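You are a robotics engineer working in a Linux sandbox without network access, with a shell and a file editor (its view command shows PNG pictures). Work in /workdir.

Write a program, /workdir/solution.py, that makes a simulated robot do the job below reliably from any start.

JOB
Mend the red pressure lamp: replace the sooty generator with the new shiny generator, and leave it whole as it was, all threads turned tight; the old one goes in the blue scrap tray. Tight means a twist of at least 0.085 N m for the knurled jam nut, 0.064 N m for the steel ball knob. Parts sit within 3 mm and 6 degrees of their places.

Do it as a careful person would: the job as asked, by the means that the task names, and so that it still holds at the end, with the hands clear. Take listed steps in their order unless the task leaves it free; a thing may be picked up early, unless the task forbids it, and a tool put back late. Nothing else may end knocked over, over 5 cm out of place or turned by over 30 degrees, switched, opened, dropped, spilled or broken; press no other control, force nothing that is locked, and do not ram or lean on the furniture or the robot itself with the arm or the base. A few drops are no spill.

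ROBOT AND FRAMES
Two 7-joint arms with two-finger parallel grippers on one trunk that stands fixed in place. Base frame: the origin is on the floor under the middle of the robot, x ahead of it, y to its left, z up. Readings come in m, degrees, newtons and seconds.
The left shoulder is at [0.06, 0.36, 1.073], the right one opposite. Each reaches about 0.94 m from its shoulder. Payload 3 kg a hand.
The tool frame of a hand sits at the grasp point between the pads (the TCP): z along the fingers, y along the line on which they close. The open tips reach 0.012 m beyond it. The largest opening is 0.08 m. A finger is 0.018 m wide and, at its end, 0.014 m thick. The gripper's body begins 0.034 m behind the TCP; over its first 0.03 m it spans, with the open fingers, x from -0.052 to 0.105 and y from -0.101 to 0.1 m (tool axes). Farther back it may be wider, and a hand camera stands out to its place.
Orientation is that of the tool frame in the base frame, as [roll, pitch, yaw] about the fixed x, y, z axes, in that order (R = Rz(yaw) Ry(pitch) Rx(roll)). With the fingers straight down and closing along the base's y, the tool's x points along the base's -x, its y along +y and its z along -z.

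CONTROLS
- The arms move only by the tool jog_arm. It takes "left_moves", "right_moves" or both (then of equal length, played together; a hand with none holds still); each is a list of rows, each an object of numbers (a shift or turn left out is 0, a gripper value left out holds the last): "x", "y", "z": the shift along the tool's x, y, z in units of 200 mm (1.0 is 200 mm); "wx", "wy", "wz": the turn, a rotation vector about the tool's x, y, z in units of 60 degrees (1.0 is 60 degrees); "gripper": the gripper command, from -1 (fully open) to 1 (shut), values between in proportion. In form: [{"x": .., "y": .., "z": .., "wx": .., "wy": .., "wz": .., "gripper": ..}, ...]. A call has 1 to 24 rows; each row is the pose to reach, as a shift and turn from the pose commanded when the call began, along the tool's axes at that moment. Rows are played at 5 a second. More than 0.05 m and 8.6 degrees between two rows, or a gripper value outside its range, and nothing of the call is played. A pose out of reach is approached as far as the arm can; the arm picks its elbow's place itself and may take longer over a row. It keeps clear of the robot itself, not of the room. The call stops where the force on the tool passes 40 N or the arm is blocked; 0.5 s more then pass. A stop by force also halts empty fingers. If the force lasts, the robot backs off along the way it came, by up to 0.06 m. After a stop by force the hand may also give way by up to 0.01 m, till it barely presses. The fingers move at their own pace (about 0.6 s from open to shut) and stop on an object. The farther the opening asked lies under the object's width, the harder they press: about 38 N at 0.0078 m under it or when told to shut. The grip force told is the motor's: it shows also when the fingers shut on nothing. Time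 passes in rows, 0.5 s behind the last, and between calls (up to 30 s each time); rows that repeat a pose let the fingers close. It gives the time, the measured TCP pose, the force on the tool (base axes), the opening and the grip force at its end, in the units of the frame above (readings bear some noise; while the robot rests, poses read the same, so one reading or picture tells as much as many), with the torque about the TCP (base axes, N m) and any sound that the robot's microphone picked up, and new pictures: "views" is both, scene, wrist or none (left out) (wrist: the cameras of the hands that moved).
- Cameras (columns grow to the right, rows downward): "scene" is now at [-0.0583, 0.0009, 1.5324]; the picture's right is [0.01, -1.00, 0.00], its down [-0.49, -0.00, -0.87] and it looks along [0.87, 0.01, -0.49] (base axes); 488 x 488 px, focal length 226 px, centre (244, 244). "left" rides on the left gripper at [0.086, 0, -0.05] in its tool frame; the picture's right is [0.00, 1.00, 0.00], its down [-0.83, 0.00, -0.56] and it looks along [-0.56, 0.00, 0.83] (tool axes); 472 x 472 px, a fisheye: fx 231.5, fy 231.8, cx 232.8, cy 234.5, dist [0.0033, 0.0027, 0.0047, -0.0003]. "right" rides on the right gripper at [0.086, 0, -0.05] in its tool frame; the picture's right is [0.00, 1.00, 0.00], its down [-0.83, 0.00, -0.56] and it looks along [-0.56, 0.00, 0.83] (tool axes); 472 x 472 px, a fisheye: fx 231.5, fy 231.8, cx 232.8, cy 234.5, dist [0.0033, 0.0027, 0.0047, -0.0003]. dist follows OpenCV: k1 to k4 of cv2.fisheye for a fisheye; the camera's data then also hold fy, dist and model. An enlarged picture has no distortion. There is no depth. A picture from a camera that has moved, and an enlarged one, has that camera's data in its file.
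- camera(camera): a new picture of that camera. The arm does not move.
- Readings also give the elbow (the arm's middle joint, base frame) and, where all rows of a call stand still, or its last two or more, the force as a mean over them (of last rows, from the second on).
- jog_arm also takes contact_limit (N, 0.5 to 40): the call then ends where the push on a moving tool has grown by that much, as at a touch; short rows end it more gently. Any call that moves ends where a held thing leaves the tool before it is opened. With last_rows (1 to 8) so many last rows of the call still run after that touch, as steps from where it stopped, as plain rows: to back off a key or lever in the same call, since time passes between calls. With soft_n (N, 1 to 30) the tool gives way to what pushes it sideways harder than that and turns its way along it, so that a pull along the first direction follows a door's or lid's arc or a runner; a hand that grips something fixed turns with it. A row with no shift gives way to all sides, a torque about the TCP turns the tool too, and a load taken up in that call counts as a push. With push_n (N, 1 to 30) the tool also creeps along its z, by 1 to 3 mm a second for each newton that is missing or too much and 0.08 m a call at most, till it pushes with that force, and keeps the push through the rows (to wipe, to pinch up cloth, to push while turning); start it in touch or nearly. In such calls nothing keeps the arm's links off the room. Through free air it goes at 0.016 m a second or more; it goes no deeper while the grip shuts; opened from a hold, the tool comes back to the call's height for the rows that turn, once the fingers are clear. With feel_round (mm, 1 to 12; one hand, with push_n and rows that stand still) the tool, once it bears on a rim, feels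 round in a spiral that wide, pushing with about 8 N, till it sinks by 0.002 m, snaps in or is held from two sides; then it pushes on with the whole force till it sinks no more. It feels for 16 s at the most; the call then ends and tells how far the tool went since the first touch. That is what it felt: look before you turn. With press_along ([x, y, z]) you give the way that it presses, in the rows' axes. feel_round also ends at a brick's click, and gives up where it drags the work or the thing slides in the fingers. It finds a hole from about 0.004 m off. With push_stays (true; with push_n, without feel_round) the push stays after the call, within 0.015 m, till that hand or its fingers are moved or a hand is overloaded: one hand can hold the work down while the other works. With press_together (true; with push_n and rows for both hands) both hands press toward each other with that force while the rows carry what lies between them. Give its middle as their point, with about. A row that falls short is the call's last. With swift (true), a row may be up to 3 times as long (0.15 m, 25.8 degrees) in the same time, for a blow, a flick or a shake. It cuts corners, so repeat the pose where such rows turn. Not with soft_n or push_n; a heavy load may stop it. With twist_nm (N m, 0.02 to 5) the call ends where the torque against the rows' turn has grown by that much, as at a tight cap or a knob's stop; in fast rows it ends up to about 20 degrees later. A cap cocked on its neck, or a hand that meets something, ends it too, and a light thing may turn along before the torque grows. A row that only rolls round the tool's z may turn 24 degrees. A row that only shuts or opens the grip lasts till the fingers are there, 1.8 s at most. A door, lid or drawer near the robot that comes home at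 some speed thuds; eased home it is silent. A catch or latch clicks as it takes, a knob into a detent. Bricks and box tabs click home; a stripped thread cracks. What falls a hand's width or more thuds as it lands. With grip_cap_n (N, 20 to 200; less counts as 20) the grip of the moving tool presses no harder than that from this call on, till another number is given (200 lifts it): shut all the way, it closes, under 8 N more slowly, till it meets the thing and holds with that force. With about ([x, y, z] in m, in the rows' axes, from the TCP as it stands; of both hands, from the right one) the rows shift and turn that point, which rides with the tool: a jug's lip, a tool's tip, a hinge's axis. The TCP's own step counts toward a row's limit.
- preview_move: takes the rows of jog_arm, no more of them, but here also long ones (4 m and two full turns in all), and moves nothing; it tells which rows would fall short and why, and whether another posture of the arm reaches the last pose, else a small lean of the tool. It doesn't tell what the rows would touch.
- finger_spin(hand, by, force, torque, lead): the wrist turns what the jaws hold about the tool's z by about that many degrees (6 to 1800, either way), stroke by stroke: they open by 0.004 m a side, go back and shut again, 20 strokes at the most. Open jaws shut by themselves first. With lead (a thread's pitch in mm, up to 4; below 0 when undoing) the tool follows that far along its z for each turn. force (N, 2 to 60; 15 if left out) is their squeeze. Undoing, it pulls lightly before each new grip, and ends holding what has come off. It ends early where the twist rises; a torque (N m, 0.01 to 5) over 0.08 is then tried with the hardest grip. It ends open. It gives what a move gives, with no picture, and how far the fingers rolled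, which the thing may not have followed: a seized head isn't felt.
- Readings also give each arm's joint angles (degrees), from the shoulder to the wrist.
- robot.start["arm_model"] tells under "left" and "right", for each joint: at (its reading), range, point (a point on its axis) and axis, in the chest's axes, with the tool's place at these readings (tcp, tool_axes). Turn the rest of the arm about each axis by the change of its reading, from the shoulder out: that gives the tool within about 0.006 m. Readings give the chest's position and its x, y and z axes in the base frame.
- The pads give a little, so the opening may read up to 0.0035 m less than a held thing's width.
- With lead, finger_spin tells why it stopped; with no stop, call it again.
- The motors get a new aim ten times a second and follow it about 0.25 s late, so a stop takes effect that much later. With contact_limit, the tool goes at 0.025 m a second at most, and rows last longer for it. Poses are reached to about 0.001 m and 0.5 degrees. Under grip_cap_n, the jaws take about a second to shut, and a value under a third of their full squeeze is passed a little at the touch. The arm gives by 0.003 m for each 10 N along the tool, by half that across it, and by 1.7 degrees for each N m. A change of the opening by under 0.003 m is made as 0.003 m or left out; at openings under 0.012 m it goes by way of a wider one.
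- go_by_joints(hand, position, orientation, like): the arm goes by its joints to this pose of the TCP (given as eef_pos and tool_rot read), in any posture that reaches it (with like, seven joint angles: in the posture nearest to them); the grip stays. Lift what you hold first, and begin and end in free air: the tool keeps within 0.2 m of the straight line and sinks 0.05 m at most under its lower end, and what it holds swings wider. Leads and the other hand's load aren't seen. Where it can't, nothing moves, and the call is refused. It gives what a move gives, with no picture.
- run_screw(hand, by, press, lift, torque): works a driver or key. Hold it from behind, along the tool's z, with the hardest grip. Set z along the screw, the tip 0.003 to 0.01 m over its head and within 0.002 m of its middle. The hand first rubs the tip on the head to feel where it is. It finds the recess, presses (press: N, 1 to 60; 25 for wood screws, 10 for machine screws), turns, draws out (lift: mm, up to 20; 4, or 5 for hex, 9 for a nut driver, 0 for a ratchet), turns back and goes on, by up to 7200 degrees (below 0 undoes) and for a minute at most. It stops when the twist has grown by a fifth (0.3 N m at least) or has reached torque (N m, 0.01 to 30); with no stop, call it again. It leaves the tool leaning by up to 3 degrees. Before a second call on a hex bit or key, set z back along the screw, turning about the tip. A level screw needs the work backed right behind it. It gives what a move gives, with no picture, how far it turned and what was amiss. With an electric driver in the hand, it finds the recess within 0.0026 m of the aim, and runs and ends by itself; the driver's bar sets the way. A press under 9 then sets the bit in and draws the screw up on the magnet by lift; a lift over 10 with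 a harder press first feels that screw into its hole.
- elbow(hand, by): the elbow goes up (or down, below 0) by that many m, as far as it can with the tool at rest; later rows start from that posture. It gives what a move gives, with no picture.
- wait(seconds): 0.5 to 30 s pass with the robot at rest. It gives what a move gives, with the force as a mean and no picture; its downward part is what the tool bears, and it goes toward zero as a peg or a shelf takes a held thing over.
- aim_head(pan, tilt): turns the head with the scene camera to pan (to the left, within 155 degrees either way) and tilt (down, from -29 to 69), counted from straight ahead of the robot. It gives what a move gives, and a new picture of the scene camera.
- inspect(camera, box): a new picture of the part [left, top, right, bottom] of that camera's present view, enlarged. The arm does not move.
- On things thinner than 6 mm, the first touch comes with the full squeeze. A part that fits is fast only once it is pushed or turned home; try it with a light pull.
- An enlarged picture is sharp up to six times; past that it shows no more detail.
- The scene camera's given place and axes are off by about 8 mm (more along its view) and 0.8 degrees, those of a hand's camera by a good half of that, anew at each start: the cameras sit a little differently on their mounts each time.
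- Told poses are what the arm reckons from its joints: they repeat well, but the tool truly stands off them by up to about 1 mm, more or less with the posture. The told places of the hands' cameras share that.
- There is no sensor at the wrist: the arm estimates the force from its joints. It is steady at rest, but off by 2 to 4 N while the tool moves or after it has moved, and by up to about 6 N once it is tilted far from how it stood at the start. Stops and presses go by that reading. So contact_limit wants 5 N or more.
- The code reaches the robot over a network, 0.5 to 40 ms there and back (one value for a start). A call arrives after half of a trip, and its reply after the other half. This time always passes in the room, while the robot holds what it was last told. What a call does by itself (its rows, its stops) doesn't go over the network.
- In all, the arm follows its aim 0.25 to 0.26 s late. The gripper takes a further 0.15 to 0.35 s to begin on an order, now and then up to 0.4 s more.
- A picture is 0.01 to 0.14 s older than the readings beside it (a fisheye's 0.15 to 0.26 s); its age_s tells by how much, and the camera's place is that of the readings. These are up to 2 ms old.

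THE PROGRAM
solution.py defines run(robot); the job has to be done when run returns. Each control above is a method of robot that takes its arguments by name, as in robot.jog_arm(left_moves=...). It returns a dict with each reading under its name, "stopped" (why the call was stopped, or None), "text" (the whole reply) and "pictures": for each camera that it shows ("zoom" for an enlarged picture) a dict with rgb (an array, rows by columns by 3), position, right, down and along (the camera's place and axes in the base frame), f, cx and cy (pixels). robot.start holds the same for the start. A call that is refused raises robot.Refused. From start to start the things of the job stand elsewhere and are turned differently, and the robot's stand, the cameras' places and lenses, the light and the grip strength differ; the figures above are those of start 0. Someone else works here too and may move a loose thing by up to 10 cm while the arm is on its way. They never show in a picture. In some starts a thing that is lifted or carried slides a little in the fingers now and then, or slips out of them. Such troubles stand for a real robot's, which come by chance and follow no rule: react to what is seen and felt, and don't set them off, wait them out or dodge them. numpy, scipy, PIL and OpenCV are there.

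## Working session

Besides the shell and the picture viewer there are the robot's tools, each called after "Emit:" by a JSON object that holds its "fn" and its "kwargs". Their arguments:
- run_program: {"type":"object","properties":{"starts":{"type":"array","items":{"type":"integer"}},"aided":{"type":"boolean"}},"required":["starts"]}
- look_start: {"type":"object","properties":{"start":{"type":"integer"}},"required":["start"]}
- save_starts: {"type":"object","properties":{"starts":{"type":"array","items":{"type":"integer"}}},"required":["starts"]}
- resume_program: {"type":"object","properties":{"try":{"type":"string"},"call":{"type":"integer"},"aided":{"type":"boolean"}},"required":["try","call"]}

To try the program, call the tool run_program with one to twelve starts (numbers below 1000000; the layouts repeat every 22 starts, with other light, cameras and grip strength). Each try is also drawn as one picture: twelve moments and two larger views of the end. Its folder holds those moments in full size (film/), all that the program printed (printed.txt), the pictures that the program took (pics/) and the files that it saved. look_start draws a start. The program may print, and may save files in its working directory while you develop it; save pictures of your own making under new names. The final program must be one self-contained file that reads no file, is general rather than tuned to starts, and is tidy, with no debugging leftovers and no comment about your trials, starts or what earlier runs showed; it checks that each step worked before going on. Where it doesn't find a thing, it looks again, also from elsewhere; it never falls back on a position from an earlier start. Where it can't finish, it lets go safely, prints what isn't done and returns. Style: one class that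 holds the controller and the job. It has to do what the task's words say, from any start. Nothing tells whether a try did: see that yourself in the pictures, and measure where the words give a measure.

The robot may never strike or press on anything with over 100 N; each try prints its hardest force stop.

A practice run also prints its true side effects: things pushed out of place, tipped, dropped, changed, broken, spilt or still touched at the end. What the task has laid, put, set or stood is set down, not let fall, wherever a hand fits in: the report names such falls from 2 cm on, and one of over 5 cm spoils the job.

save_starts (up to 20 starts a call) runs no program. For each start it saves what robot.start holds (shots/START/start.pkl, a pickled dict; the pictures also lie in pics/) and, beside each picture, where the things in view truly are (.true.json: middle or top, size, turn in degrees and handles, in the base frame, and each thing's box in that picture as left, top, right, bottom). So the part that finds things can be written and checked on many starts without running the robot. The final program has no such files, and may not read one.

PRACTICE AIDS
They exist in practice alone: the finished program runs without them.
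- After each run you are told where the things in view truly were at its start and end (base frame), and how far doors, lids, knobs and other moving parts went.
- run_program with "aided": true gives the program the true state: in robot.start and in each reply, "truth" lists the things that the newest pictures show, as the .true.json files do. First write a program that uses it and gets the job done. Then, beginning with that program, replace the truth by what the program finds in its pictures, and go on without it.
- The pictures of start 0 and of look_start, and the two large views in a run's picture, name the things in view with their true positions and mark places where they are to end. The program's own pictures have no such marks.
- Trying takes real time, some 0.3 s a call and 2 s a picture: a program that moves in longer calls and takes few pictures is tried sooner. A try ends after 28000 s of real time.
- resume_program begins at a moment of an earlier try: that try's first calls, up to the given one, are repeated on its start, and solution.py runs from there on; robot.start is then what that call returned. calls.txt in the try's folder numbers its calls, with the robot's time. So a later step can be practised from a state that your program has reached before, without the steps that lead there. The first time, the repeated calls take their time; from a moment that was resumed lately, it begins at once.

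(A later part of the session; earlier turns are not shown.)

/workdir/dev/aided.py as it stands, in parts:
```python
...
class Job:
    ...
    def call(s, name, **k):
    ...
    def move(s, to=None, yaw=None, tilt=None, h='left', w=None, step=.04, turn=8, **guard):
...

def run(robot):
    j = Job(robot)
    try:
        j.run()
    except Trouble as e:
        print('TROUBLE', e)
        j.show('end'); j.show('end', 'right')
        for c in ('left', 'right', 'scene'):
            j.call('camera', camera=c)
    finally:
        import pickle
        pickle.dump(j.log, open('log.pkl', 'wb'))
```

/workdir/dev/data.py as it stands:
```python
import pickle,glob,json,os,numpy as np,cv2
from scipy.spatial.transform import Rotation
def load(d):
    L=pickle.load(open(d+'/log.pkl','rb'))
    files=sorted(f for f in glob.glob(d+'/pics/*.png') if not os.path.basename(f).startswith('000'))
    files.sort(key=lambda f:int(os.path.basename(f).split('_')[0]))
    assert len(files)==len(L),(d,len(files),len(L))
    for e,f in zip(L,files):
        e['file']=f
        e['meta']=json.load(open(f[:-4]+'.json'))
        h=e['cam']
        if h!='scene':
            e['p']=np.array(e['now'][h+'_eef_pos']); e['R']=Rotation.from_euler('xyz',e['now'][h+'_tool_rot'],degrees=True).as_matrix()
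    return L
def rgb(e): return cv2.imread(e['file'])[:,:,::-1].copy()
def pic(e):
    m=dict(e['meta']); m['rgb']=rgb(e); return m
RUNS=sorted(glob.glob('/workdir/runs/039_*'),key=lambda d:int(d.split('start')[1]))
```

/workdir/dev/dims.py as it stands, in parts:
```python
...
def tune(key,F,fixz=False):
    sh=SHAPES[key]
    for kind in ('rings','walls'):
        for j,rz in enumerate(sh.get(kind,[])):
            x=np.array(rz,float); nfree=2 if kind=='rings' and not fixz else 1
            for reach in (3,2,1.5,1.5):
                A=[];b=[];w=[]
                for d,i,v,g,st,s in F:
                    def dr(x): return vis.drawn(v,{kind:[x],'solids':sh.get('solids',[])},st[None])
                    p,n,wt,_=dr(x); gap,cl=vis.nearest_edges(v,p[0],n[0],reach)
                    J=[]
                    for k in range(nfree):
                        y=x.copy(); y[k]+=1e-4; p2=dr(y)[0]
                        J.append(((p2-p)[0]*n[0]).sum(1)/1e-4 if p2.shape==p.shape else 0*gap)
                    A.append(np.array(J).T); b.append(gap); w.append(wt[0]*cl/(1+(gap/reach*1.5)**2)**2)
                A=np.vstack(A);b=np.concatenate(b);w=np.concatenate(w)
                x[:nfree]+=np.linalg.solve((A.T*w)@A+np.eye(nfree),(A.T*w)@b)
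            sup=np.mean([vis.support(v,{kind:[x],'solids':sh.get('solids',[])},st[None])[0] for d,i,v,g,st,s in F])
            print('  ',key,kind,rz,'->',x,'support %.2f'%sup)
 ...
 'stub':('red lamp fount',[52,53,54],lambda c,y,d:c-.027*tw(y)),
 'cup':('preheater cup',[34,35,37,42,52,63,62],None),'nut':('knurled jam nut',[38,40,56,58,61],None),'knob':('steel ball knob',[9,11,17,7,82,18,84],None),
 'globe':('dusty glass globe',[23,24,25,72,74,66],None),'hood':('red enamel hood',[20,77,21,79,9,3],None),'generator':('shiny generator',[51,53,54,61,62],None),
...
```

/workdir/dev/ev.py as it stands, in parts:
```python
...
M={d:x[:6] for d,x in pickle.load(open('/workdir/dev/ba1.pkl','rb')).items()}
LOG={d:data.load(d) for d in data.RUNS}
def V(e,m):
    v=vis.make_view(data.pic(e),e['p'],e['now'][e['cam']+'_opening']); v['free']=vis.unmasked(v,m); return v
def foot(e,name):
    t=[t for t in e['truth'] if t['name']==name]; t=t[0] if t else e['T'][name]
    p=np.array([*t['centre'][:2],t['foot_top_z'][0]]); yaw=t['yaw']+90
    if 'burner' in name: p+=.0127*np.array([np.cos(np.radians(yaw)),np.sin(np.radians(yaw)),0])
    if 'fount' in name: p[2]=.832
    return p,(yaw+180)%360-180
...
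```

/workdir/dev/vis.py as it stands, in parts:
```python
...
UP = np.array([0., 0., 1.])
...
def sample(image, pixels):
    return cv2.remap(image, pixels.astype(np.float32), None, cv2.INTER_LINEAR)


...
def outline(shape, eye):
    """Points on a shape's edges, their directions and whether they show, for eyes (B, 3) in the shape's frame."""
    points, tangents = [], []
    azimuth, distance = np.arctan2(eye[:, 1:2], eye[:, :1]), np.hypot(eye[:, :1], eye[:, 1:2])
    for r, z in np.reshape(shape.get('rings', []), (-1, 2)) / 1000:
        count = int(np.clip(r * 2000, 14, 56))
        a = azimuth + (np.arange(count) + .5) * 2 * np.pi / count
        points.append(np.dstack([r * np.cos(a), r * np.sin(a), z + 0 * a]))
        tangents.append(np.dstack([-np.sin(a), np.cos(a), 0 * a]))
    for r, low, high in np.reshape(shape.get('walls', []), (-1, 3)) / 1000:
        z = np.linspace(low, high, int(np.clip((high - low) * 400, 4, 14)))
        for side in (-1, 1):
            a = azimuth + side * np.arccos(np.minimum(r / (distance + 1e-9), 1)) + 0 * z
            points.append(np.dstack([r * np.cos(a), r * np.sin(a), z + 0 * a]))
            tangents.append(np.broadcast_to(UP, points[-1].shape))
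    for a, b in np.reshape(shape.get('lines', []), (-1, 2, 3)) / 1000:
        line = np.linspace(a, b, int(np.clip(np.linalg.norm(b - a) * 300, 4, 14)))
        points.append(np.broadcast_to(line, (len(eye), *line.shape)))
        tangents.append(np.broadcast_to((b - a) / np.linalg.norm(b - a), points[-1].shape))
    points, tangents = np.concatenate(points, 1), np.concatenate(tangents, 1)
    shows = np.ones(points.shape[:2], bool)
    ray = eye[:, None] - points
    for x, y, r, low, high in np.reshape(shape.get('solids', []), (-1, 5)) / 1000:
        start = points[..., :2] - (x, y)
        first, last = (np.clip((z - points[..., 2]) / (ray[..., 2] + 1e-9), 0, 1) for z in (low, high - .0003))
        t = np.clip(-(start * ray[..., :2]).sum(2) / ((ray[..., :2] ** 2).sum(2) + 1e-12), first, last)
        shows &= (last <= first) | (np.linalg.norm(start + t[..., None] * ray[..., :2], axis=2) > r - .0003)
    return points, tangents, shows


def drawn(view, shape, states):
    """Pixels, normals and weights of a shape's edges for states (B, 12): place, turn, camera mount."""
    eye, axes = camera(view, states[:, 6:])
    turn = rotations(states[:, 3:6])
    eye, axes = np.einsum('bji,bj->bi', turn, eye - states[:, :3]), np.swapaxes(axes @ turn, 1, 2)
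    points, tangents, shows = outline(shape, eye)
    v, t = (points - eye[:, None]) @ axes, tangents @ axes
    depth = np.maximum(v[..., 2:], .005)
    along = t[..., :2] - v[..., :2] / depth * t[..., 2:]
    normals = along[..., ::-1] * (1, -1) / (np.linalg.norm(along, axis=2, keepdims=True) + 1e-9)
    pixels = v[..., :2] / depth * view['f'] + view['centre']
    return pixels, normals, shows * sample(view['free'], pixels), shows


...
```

View /workdir/pics/m1.png

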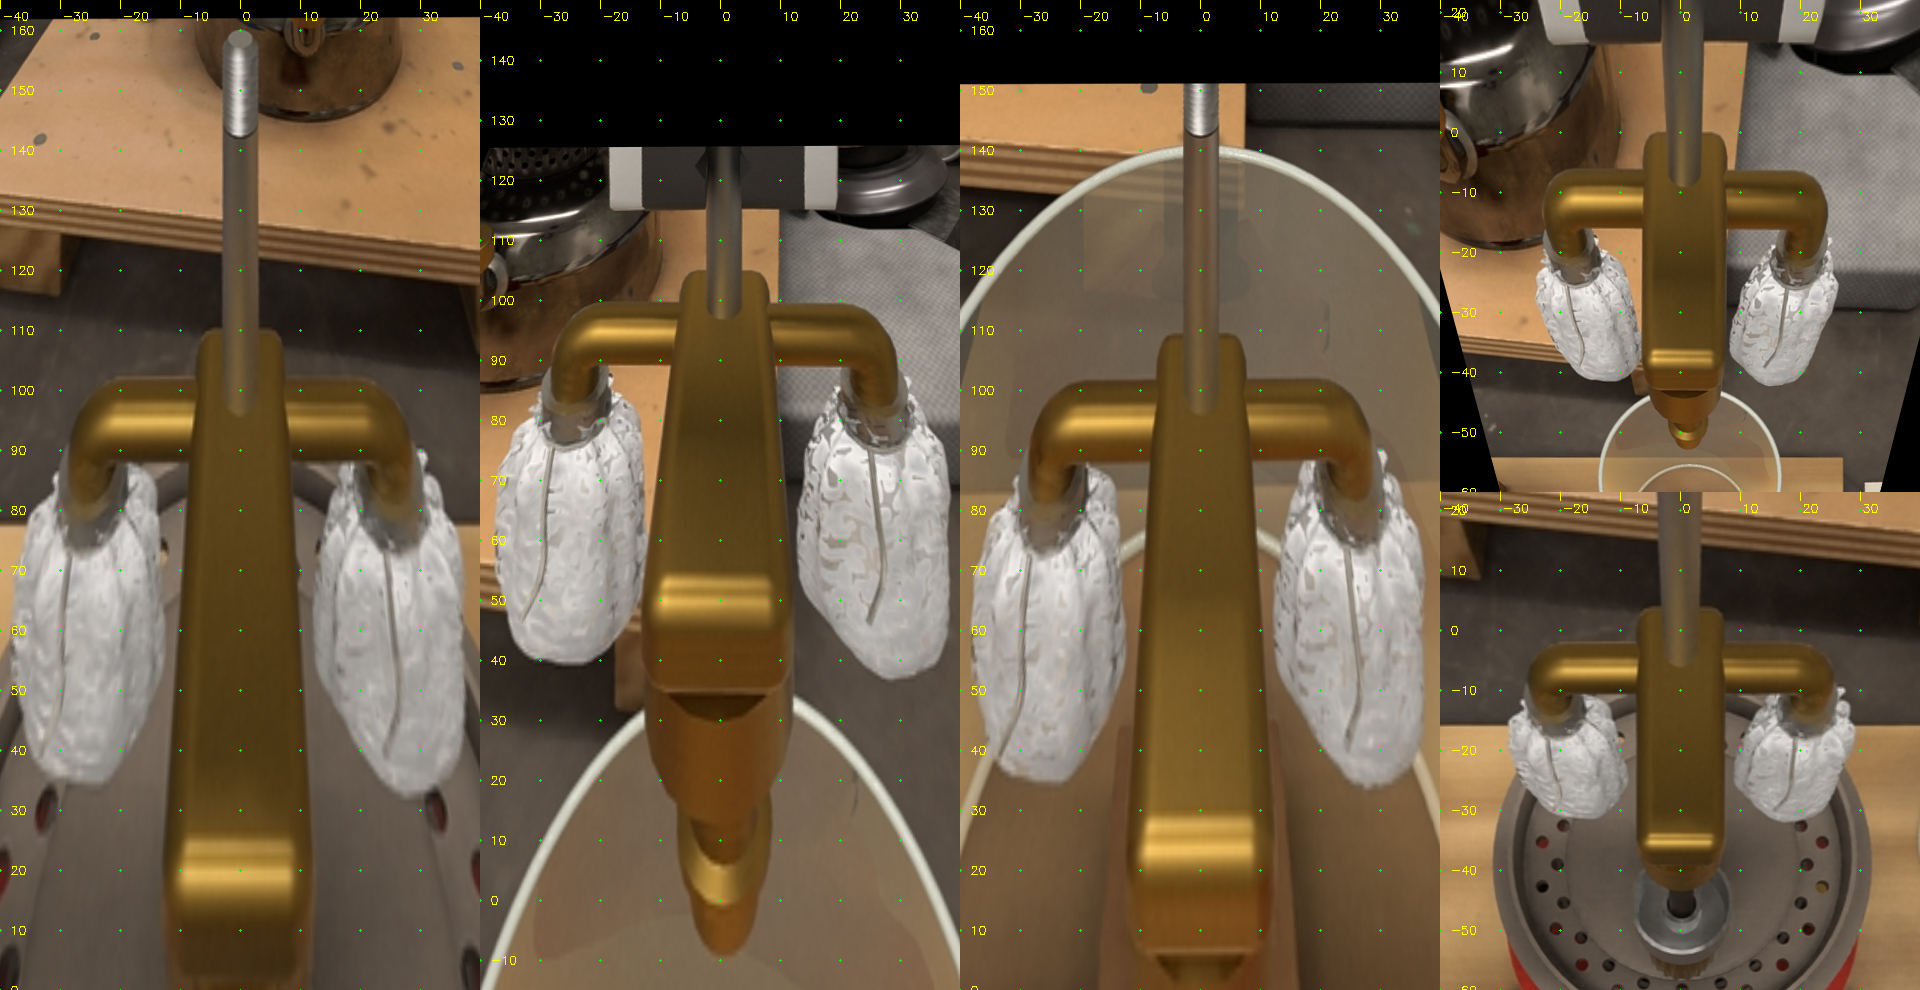

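```bash
cd /workdir/dev; python - <<'E'
s=open('vis.py').read()
a=s.index("    for r, low, high in np.reshape(shape.get('walls'"); b=s.index("    points, tangents = np.concatenate")
s=s[:a]+'''    for rod in np.reshape(shape.get('rods', []), (-1, 7)) / 1000:
        r, a, b = rod[0], rod[1:4], rod[4:]
        line, axis = np.linspace(a, b, int(np.clip(np.linalg.norm(b - a) * 400, 4, 14))), (b - a) / np.linalg.norm(b - a)
        beside = np.cross(axis, eye - a)
        distance = np.linalg.norm(beside, axis=1, keepdims=True) + 1e-9
        near = np.minimum(r / distance, 1)
        for side in (-1, 1) if r else (1,):
            points.append(line + (r / distance * (near * np.cross(beside, axis) + side * np.sqrt(1 - near ** 2) * beside))[:, None])
            tangents.append(np.broadcast_to(axis, points[-1].shape))
'''+s[b:]
s=s.replace("    azimuth, distance = np.arctan2(eye[:, 1:2], eye[:, :1]), np.hypot(eye[:, :1], eye[:, 1:2])\n","")
s=s.replace("        a = azimuth + (np.arange(count) + .5) * 2 * np.pi / count","        a = np.arctan2(eye[:, 1:2], eye[:, :1]) + (np.arange(count) + .5) * 2 * np.pi / count")
s=s.replace("np.einsum('bji,bj->bi', turn, eye - states[:, :3]), np","np.einsum('bji,bj->bi', turn, eye - states[:, :3]) + shape.get('pivot', 0) * UP, np")
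open('vis.py','w').write(s)
s=open('dims.py').read()
s=s.replace("for kind in ('rings','walls'):","for kind in ('rings','rods'):")
s=s.replace("x=np.array(rz,float); nfree=2 if kind=='rings' and not fixz else 1","""x=np.array(rz,float)
            if kind=='rings': U=np.eye(2)
            else:
                ax=np.abs(x[4:]-x[1:4]).argmax(); U=[np.eye(7)[0]] if x[0] else []
                if ax!=2 or not x[0]: U+=[np.eye(7)[1+k]+np.eye(7)[4+k] for k in range(3) if k!=ax]
                U=np.array(U)
            nfree=len(U)""")
s=s.replace("y=x.copy(); y[k]+=1e-4;","y=x+1e-4*U[k];").replace("x[:nfree]+=np.linalg.solve((A.T*w)@A+np.eye(nfree),(A.T*w)@b)","x+=np.linalg.solve((A.T*w)@A+20*np.eye(nfree),(A.T*w)@b)@U")
s=s.replace("'nut':('knurled","'burner':('tarnished burner',[28,29,30,31,32,66,68,69,70],None),'stud':('tarnished burner',[20,84,85,24],None),'nut':('knurled")
open('dims.py','w').write(s)
E
cat > shapes.py <<'E'
def wall(r, low, high):
    return r, 0, 0, low, 0, 0, high


SHAPES = {
    'hood': dict(rings=[(65.45, 8.9), (29, 48.4)], solids=[(0, 0, 29, 46, 48.4)]),
    'knob': dict(rings=[(9.3, 22.5), (11.9, 5), (9.2, 0.5)], rods=[wall(12.2, 6, 18)], solids=[(0, 0, 11.9, 5, 19), (0, 0, 9.2, 0, 22.5)]),
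    'globe': dict(rings=[(46.5, 99), (48.75, 99.6), (46.6, 1.5), (48.85, 1.8)]),
    'gallery': dict(rings=[(51.5, 120.9), (49.7, 114.5), (59.7, 113.8), (36.7, 115.7)]),
    'socket': dict(rings=[(8.5, 122.9), (6.05, 123.1)]),
    'stub': dict(rings=[(6.1, 125.6), (3.2, 126.7)]),
    'cup': dict(rings=[(12.7, 12.7), (11.9, 13.1), (3.65, 12.2), (5.05, 12.2), (12.8, 1.3)], rods=[wall(12.85, 2, 12)], solids=[(0, 0, 12.7, 0, 12.2)]),
    'nut': dict(rings=[(9.4, 29.8), (3.65, 29.8), (10.4, 1.5)], rods=[wall(10.3, 2, 28)], solids=[(0, 0, 9.4, 0, 29.8), (0, 0, 10.3, 1, 28.5)]),
    'generator': dict(rings=[(5, 12), (2.7, 0), (1.45, 82)], rods=[wall(3, 14, 74)], solids=[(0, 0, 2.7, 0, 76), (0, 0, 5, 10, 12)]),
    'block': dict(rings=[(6.3, 14)]),
    'stud': dict(rings=[(2, 158)], rods=[wall(3, 147, 156)]),
    'burner': dict(rings=[(2, 158), (5.6, 0), (7.5, 10)], rods=[wall(3, 104, 156), (0, -32, 7.5, 98, -6, 7.5, 98), (0, -32, -7.5, 98, -6, -7.5, 98), (0, 8, -5, 99, 8, 5, 99),
                    (4, 0, 9, 94.5, 0, 20, 94.5), (4, 0, -9, 94.5, 0, -20, 94.5), (0, -35, -5, 88, -35, 5, 88)],
                   solids=[(0, 0, 5.6, 0, 86), (0, 0, 7.5, 10, 12), (-27, 0, 8, 75, 86), (-14, 0, 7, 80, 97)]),
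}
E
time python dims.py knob burner stud nut; cd ..; python - <<'E'
import cv2,numpy as np
ims=[cv2.imread('pics/o_%s.png'%k) for k in 'knob burner stud'.split()]
cv2.imwrite('pics/m1.png',np.vstack(ims))
E
```

```text
knob
  pic 7 calib                  mean [-0.05  0.79  0.    0.    0.    0.  ] sd [0.25 0.78 0.   0.   0.   0.  ] max 1.9 sup 0.69 min 0.63
  pic 9 calib                  mean [-0.44 -0.37  0.    0.    0.    0.  ] sd [0.31 0.49 0.   0.   0.   0.  ] max 1.3 sup 0.79 min 0.74
  pic 11 calib                  mean [-0.26 -0.52  0.    0.    0.    0.  ] sd [0.4  0.43 0.   0.   0.   0.  ] max 1.3 sup 0.81 min 0.76
  pic 17 take steel ball knob   mean [ 0.19 -0.29  0.    0.    0.    0.  ] sd [0.47 0.51 0.   0.   0.   0.  ] max 1.3 sup 0.61 min 0.50
  pic 18 held steel ball knob   mean [-0.71 -0.32  0.    0.    0.    0.  ] sd [0.9  0.77 0.   0.   0.   0.  ] max 1.9 sup 0.36 min 0.30
  pic 82 take steel ball knob   mean [0.07 0.94 0.   0.   0.   0.  ] sd [0.43 0.64 0.   0.   0.   0.  ] max 1.8 sup 0.59 min 0.53
  pic 84 held steel ball knob   mean [-0.07  0.03  0.    0.    0.    0.  ] sd [1.26 0.91 0.   0.   0.   0.  ] max 2.2 sup 0.38 min 0.21
   knob rings (9.3, 22.5) -> [ 9.25 22.52] support 0.61
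   knob rings (11.9, 5) -> [12.03  5.12] support 0.51
   knob rings (9.2, 0.5) -> [9.25 0.66] support 0.45
   knob rods (12.2, 0, 0, 6, 0, 0, 18) -> [12.25  0.    0.    6.    0.    0.   18.  ] support 0.58
burner
  pic 28 lamp                   mean [ 0.24 -0.19  0.    0.    0.    0.  ] sd [0.34 0.62 0.   0.   0.   0.  ] max 1.5 sup 0.76 min 0.67
  pic 29 take tarnished burner  mean [ 0.6  -0.28  0.    0.    0.    0.  ] sd [0.26 0.59 0.   0.   0.   0.  ] max 1.7 sup 0.75 min 0.67
  pic 30 held tarnished burner  mean [ 0.65 -0.23  0.    0.    0.    0.  ] sd [0.78 0.67 0.   0.   0.   0.  ] max 2.7 sup 0.55 min 0.50
  pic 31 held tarnished burner  mean [ 0.47 -0.11  0.    0.    0.    0.  ] sd [0.45 0.65 0.   0.   0.   0.  ] max 1.4 sup 0.69 min 0.65
  pic 32 held tarnished burner  mean [ 0.58 -0.22  0.    0.    0.    0.  ] sd [0.55 0.65 0.   0.   0.   0.  ] max 1.6 sup 0.67 min 0.62
  pic 66 take tarnished burner  mean [ 0.63 -0.11  0.    0.    0.    0.  ] sd [0.32 0.57 0.   0.   0.   0.  ] max 1.2 sup 0.75 min 0.69
  pic 68 held tarnished burner  mean [ 1.23 -0.27  0.    0.    0.    0.  ] sd [0.91 0.86 0.   0.   0.   0.  ] max 2.7 sup 0.54 min 0.50
  pic 69 held tarnished burner  mean [ 0.98 -0.48  0.    0.    0.    0.  ] sd [0.7  0.75 0.   0.   0.   0.  ] max 2.2 sup 0.54 min 0.47
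  pic 70 lamp                   mean [ 0.54 -0.23  0.    0.    0.    0.  ] sd [0.7  0.62 0.   0.   0.   0.  ] max 1.7 sup 0.76 min 0.70
   burner rings (2, 158) -> [  2.02 158.14] support 0.09
   burner rings (5.6, 0) -> [5.54 0.69] support 0.18
   burner rings (7.5, 10) -> [ 7.73 10.31] support 0.21
   burner rods (3, 0, 0, 104, 0, 0, 156) -> [  3.03   0.     0.   104.     0.     0.   156.  ] support 0.58
   burner rods (0, -32, 7.5, 98, -6, 7.5, 98) -> [  0.   -32.     7.88  96.8   -6.     7.88  96.8 ] support 0.85
   burner rods (0, -32, -7.5, 98, -6, -7.5, 98) -> [  0.   -32.    -7.78  97.05  -6.    -7.78  97.05] support 0.87
   burner rods (0, 8, -5, 99, 8, 5, 99) -> [ 0.    8.03 -5.   98.61  8.03  5.   98.61] support 0.24
   burner rods (4, 0, 9, 94.5, 0, 20, 94.5) -> [ 3.89  0.03  9.   94.57  0.03 20.   94.57] support 0.85
   burner rods (4, 0, -9, 94.5, 0, -20, 94.5) -> [  3.88  -0.04  -9.    94.51  -0.04 -20.    94.51] support 0.82
   burner rods (0, -35, -5, 88, -35, 5, 88) -> [  0.   -34.78  -5.    88.04 -34.78   5.    88.04] support 0.21
stud
  pic 20 take red enamel hood   mean [ 0.56 -0.54  0.    0.    0.    0.  ] sd [0.37 0.72 0.   0.   0.   0.  ] max 2.3 sup 0.66 min 0.65
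  pic 24 take dusty glass globe mean [ 0.15 -0.41  0.    0.    0.    0.  ] sd [0.31 0.62 0.   0.   0.   0.  ] max 1.8 sup 0.91 min 0.86
  pic 84 held steel ball knob   mean [ 0.87 -0.27  0.    0.    0.    0.  ] sd [0.46 0.53 0.   0.   0.   0.  ] max 1.7 sup 0.69 min 0.67
  pic 85 held steel ball knob   mean [ 0.22 -0.34  0.    0.    0.    0.  ] sd [0.88 0.57 0.   0.   0.   0.  ] max 1.8 sup 0.54 min 0.41
   stud rings (2, 158) -> [  2.04 158.04] support 0.60
   stud rods (3, 0, 0, 147, 0, 0, 156) -> [  3.01   0.     0.   147.     0.     0.   156.  ] support 0.90
nut
  pic 38 take knurled jam nut   mean [-0.07 -0.19  0.    0.    0.    0.  ] sd [0.34 0.5  0.   0.   0.   0.  ] max 1.2 sup 0.74 min 0.66
  pic 40 held knurled jam nut   mean [-0.25  0.01  0.    0.    0.    0.  ] sd [0.38 0.41 0.   0.   0.   0.  ] max 1.0 sup 0.83 min 0.79
  pic 56 take knurled jam nut   mean [-0.28  0.07  0.    0.    0.    0.  ] sd [0.51 0.53 0.   0.   0.   0.  ] max 1.0 sup 0.79 min 0.19
  pic 58 held knurled jam nut   mean [-0.34 -0.22  0.    0.    0.    0.  ] sd [0.46 0.67 0.   0.   0.   0.  ] max 1.8 sup 0.74 min 0.66
  pic 61 lamp                   mean [ 0.15 -0.23  0.    0.    0.    0.  ] sd [0.53 0.55 0.   0.   0.   0.  ] max 1.3 sup 0.70 min 0.62
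   nut rings (9.4, 29.8) -> [ 9.37 29.77] support 0.80
   nut rings (3.65, 29.8) -> [ 3.62 29.9 ] support 0.80
   nut rings (10.4, 1.5) -> [10.53  1.59] support 0.62
   nut rods (10.3, 0, 0, 2, 0, 0, 28) -> [10.32  0.    0.    2.    0.    0.   28.  ] support 0.68
real	0m23.051s
user	0m22.370s
sys	0m0.838s
```

View /workdir/pics/m1.png

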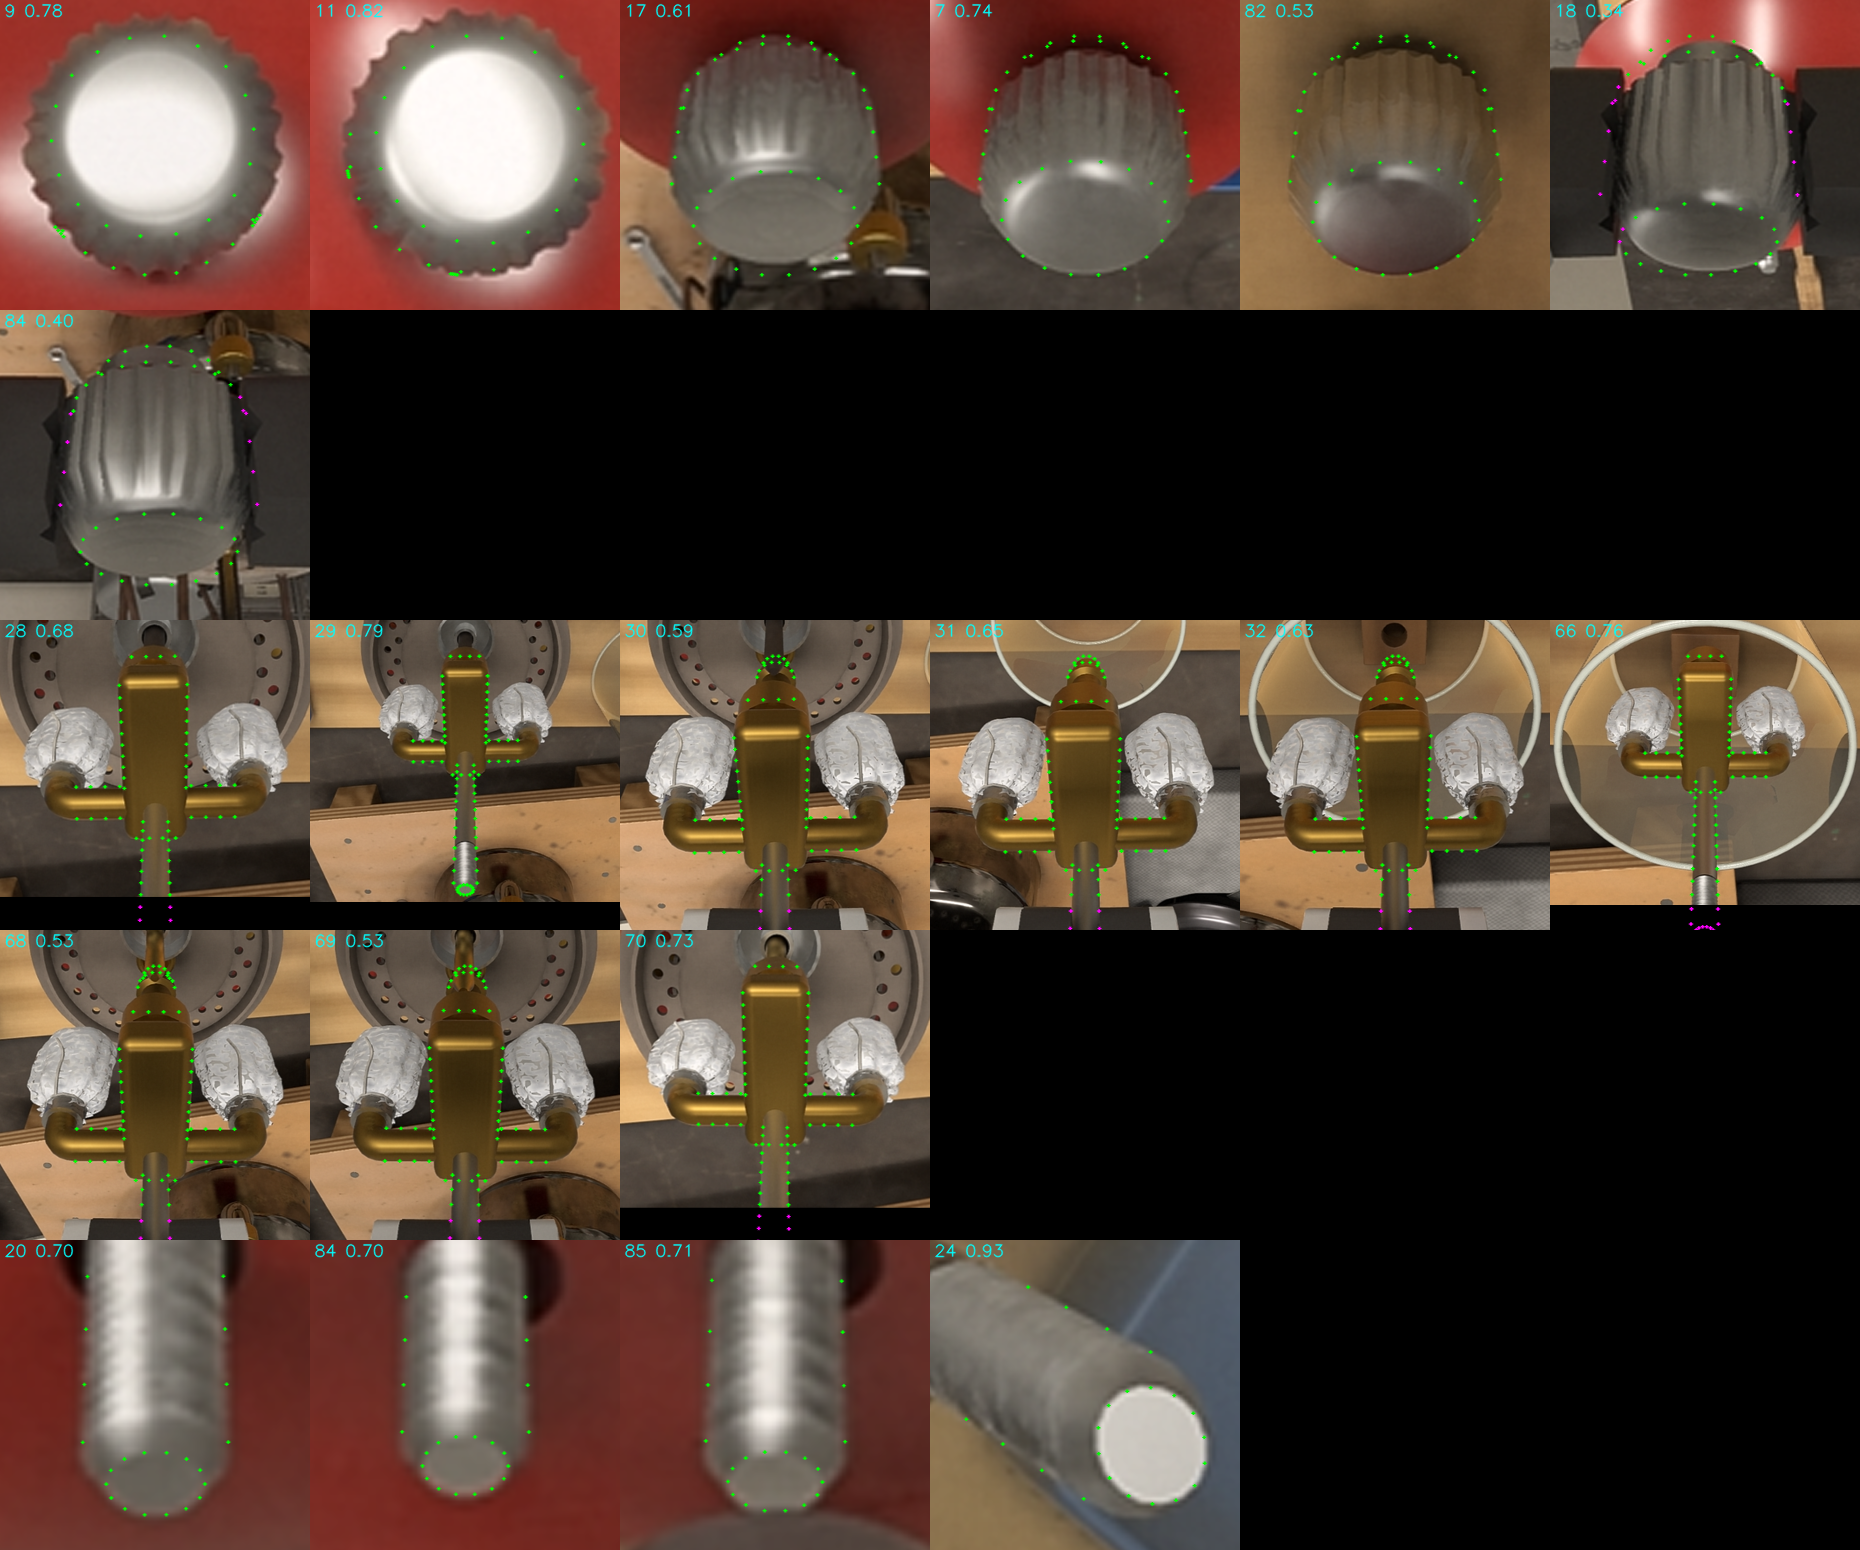

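```bash
cd /workdir/dev; cat > knob.py <<'E'
from ev import *
from shapes import *
F=[]
for d in data.RUNS:
    if d.split('start')[1] not in ('0','3','4','5','9','11','14'): continue
    for i in (17,7,82,18,19,84,85,3,5,1):
        e=LOG[d][i]; v=V(e,M[d]); c,yaw=foot(e,'steel ball knob'); v['edges']=cv2.GaussianBlur(v['edges'],(0,0),.7); F.append((v,np.r_[c,0,0,0,M[d]][None]))
def grid(r0,r1,z0,z1,solids):
    best=[]
    for r in np.arange(r0,r1,.4):
        for z in np.arange(z0,z1,.5):
            sh=dict(rings=[(r,z)],solids=solids(r,z)); s=0;n=0
            for v,st in F[::2]:
                p,nn,w,_=vis.drawn(v,sh,st); e=vis.sample(v['edges'],p); s+=((e[...,0]*(nn[...,0]**2-nn[...,1]**2)+2*e[...,1]*nn[...,0]*nn[...,1])*w).sum(); n+=w.sum()
            best.append((round(s/(n+1),2),round(r,1),z))
    print([tuple(map(float,b)) for b in sorted(best,reverse=True)[:7]])
grid(7,11,20,24.1,lambda r,z:[])
grid(10,12.6,3,9,lambda r,z:[(0,0,r,z,19)])
grid(7,10.6,-1,3,lambda r,z:[(0,0,r,z,19),(0,0,11.5,6.5,19)])
E
python knob.py
```

```text
[(0.48, 9.0, 21.5), (0.48, 8.6, 22.0), (0.47, 9.4, 21.5), (0.46, 8.2, 22.0), (0.45, 9.0, 22.0), (0.45, 8.2, 22.5), (0.44, 8.6, 22.5)]
[(0.52, 12.4, 6.0), (0.51, 12.0, 5.5), (0.49, 12.4, 6.5), (0.48, 12.4, 5.5), (0.48, 12.0, 6.0), (0.48, 11.6, 5.0), (0.46, 10.4, 3.5)]
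[(0.51, 8.2, 0.5), (0.51, 7.8, 0.0), (0.5, 9.0, 1.0), (0.5, 8.6, 1.0), (0.5, 8.6, 0.5), (0.5, 8.2, 0.0), (0.49, 9.0, 1.5)]
```

```bash
cd /workdir; cd dev; python -c "
import data,numpy as np
for d in data.RUNS:
    L=data.load(d); T=L[-1]['T']; B=np.array(L[1]['T']['steel ball knob']['centre']); c=T.get('lamp repair leaflet')
    print(d[-7:],B[:2],c and (np.round(np.array(c['centre'])-B,3)[:2],c['yaw']),np.round(L[0]['now']['right_joint angles']),np.round(L[0]['now']['left_joint angles']))
"; cd ..; python - <<'E'
s=open('dev/aided.py').read()
s=s[:s.index('def run(robot):')]+'''
def run(robot):
    s = Job(robot)
    def sh(t, h='left'):
        r = s.now; print(t, 't', r['time_s'], r[h + '_eef_pos'], r[h + '_tool_rot'], 'q', np.round(r[h + '_joint angles']).astype(int).tolist(), 'elbow', r[h + '_elbow'])
    def gbj(h, like):
        try:
            r = s.call('go_by_joints', hand=h, position=s.now[h + '_eef_pos'], orientation=s.now[h + '_tool_rot'], like=like); sh('gbj', h)
        except robot.Refused as e: print('refused', e)
    sh('start', 'right'); sh('start')
    s.move([.45, -.33, 1.28], 40, 30, 'right'); sh('moved', 'right')
    gbj('right', [30, -35, -20, 140, 0, 45, -35])
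    s.move([.5, -.3, 1.15], 40, 30, 'right'); sh('home', 'right')
    s.move([.66, .16, 1.25], -150, -45); sh('up30')
    for by in (-.1, .3, -.03):
        try:
            s.call('elbow', hand='left', by=by); sh('elbow %g' % by)
        except robot.Refused as e: print('refused', e)
    q = list(s.now['left_joint angles']); q[0] += q[2] - 10; q[2] = 10; gbj('left', q)
    q = list(s.now['left_joint angles']); q[0] += q[2] + 20; q[2] = -20; gbj('left', q)
    s.move(None, 0, 0); sh('down')
    for by in (.3, .3):
        try:
            s.call('elbow', hand='left', by=by); sh('elbow %g' % by)
        except robot.Refused as e: print('refused', e)
    q = list(s.now['left_joint angles']); q[0] += q[2] - 5; q[2] = 5; gbj('left', q)
    print(s.now['text'])
'''
open('solution.py','w').write(s)
E
```

```text
_start0 [0.755 0.16 ] (array([-0.009,  0.556]), -93.0) [ 24. -35. -19. 148.   8.  41. -39.] [ 11. -12.  13. 102.  -4.  76.  24.]
_start1 [0.755 0.21 ] (array([0.007, 0.536]), -88.0) [ 26. -36. -21. 148.   6.  41. -37.] [  8. -13.  15. 102.  -2.  76.  24.]
_start3 [0.705 0.01 ] (array([0.001, 0.512]), -91.0) [ 15. -34. -11. 148.  16.  42. -45.] [ 13. -12.  11. 103.  -4.  76.  24.]
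_start4 [0.655 0.11 ] (array([0.013, 0.549]), -89.0) [ 28. -36. -22. 148.   5.  41. -37.] [ 12. -12.  12. 102.  -3.  76.  24.]
_start5 [0.755 0.16 ] (array([0.007, 0.514]), -94.0) [ 31. -37. -25. 148.   1.  40. -34.] [  8. -13.  15. 103.  -3.  76.  24.]
_start6 [0.655 0.06 ] (array([0.009, 0.548]), -90.0) [ 21. -35. -16. 148.  11.  41. -41.] [  9. -13.  14. 102.  -3.  76.  23.]
_start8 [0.655 0.01 ] (array([0.012, 0.527]), -85.0) [ 18. -34. -14. 148.  14.  41. -43.] [ 13. -12.  11. 102.  -4.  76.  24.]
_start9 [0.755 0.16 ] (array([-0.017,  0.546]), -89.0) [ 25. -36. -20. 148.   7.  41. -38.] [  8. -13.  14. 103.  -3.  76.  23.]
start10 [0.705 0.16 ] (array([-0.006,  0.553]), -93.0) [ 16. -34. -12. 148.  15.  41. -44.] [ 10. -12.  13. 102.  -3.  76.  24.]
start11 [0.755 0.16 ] (array([-0.003,  0.538]), -87.0) [ 21. -35. -16. 148.  11.  41. -42.] [ 10. -12.  14. 102.  -3.  76.  24.]
start12 [0.755 0.16 ] (array([0.013, 0.54 ]), -92.0) [ 24. -35. -18. 148.   8.  41. -39.] [  5. -13.  17. 102.  -2.  76.  23.]
start14 [0.705 0.06 ] (array([0.009, 0.567]), -95.0) [ 23. -35. -18. 148.   9.  41. -40.] [ 13. -12.  10. 102.  -4.  76.  24.]
```

Emit:
{"fn": "run_program", "kwargs": {"starts": [6], "aided": true}}

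```text
start 6: the program ran to its end; ended at 27 s after 13 calls; force stops 0; side effects: none; picture: runs/040_start6/film.png
truly, at the start (base frame, m): shiny generator middle [0.595, -0.075, 0.877], turned -90.0 degrees; preheater cup middle [0.628, 0.06, 0.984], turned -90.0 degrees; dusty glass globe middle [0.655, 0.06, 0.995], turned -90.0 degrees; red enamel hood middle [0.655, 0.06, 1.064], turned -90.0 degrees; knurled jam nut middle [0.628, 0.06, 0.963], turned -90.0 degrees; tarnished burner middle [0.642, 0.06, 1.024], turned -90.0 degrees; steel ball knob middle [0.655, 0.06, 1.103], turned -90.0 degrees; scrap top [0.589, -0.163, 0.836], turned -94.0 degrees
truly, at the end (base frame, m): shiny generator middle [0.595, -0.075, 0.877], turned -90.0 degrees; preheater cup middle [0.628, 0.06, 0.984], turned -90.0 degrees; dusty glass globe middle [0.655, 0.06, 0.995], turned -90.0 degrees; red enamel hood middle [0.655, 0.06, 1.064], turned -90.0 degrees; knurled jam nut middle [0.628, 0.06, 0.963], turned -90.0 degrees; tarnished burner middle [0.642, 0.06, 1.024], turned -90.0 degrees; steel ball knob middle [0.655, 0.06, 1.103], turned -90.0 degrees; scrap top [0.589, -0.163, 0.836], turned -94.0 degrees; looped generator tube middle [0.93, 0.096, 1.069], turned -90.0 degrees; lantern mantle middle [0.951, 0.124, 1.089], turned -90.0 degrees; lantern mantle middle [0.951, 0.081, 1.088], turned -90.0 degrees; blue scrap tray middle [0.589, -0.163, 0.843], turned -94.0 degrees; filler cap middle [0.863, 0.097, 0.968], turned -90.0 degrees; red lamp fount middle [0.654, 0.06, 0.896], turned -90.0 degrees; lantern bail middle [0.97, 0.058, 1.003], turned to -0.0 degrees (shut 0.0, open 160.0); fuel valve wheel middle [0.954, 0.024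, 0.989], turned to 0.0 degrees (shut 0.0, open 180.0)
truly, parts that move: lantern bail turns from 0 (shut) to 160 (open) degrees: -0 at the start, -0 to -0 on the way, -0 at the end; fuel valve wheel turns from 0 (shut) to 180 (open) degrees: 0 at the start, 0 to 0 on the way, 0 at the end
1, -139.6] q [18, -46, -15, 136, 6, 64, -37] elbow [-0.0939, -0.4341, 1.3509]
gbj t 3.0 [0.4504, -0.3312, 1.2801] [-179.7, 30.0, -139.8] q [25, -47, -19, 136, 1, 63, -32] elbow [-0.0899, -0.46, 1.3449]
home t 4.3 [0.4992, -0.2994, 1.1512] [-179.7, 30.0, -139.7] q [28, -36, -23, 148, 4, 40, -36] elbow [-0.037, -0.4481, 1.3719]
up30 t 8.8 [0.6597, 0.1601, 1.25] [180.0, -44.9, 30.1] q [9, -2, 17, 106, -44, 56, -105] elbow [0.1241, 0.325, 1.3909]
elbow -0.1 t 11.9 [0.6601, 0.1606, 1.2498] [180.0, -44.9, 30.0] q [-74, -50, 76, 107, 26, 49, -148] elbow [0.0761, 0.1181, 1.2922]
      !! 6 left hand out of reach, approached as far as the arm can: row 1
elbow 0.3 t 13.6 [0.6598, 0.1601, 1.2497] [-179.9, -45.0, 29.9] q [-57, -12, 77, 107, -31, 51, -112] elbow [0.1019, 0.2779, 1.386]
elbow -0.03 t 14.9 [0.6599, 0.1601, 1.2497] [-180.0, -44.9, 30.0] q [-66, -27, 79, 108, -8, 46, -127] elbow [0.0811, 0.208, 1.3609]
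gbj t 17.1 [0.6601, 0.1601, 1.2493] [-179.9, -45.0, 29.7] q [-14, -2, 39, 106, -43, 56, -106] elbow [0.1221, 0.3212, 1.3909]
gbj t 19.4 [0.6608, 0.16, 1.2495] [-179.9, -45.0, 29.8] q [32, -2, -6, 105, -45, 57, -105] elbow [0.126, 0.328, 1.3909]
down t 23.9 [0.6602, 0.16, 1.2486] [-179.7, 0.0, -179.8] q [29, 16, -13, 72, 4, 93, 16] elbow [0.213, 0.2969, 1.3549]
      !! 11 left hand out of reach, approached as far as the arm can: row 1
elbow 0.3 t 24.7 [0.6603, 0.1599, 1.2491] [-179.7, 0.1, 179.9] q [29, 16, -13, 72, 4, 93, 16] elbow [0.2131, 0.2982, 1.3551]
      !! 12 left hand out of reach, approached as far as the arm can: row 1
elbow 0.3 t 25.5 [0.6603, 0.1597, 1.2491] [-179.7, 0.1, 179.9] q [29, 16, -13, 72, 4, 93, 16] elbow [0.2131, 0.2982, 1.3551]
gbj t 26.8 [0.6601, 0.16, 1.2496] [-179.7, 0.2, 179.9] q [14, 16, 6, 72, -1, 92, 19] elbow [0.2171, 0.3131, 1.3552]
time_s: 26.8
left_eef_pos: [0.6601, 0.16, 1.2496]
left_tool_rot: [-179.7, 0.2, 179.9]
left_ft_force: [0.2, -1.5, 2.0]
left_moment: [0.06, -0.1, 0.05]
left_opening: 0.08
left_gripper_force: 0.1
left_joint angles: [13.8, 15.6, 5.7, 71.7, -1.3, 92.5, 19.2]
left_elbow: [0.2171, 0.3131, 1.3552]
right_eef_pos: [0.4995, -0.299, 1.1506]
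right_tool_rot: [-179.6, 30.0, -139.7]
right_ft_force: [0.9, -0.3, 0.6]
right_moment: [0.02, 0.15, 0.05]
right_opening: 0.08
right_gripper_force: 0.0
right_joint angles: [28.1, -36.4, -22.6, 148.3, 4.1, 40.3, -36.1]
right_elbow: [-0.0358, -0.447, 1.3721]
chest position: [-0.0, 0.0001, 1.0728]
chest axes: [[1.0, 0.0, 0.0001], [0.0, 1.0, -0.0001], [-0.0001, 0.0001, 1.0]]
```

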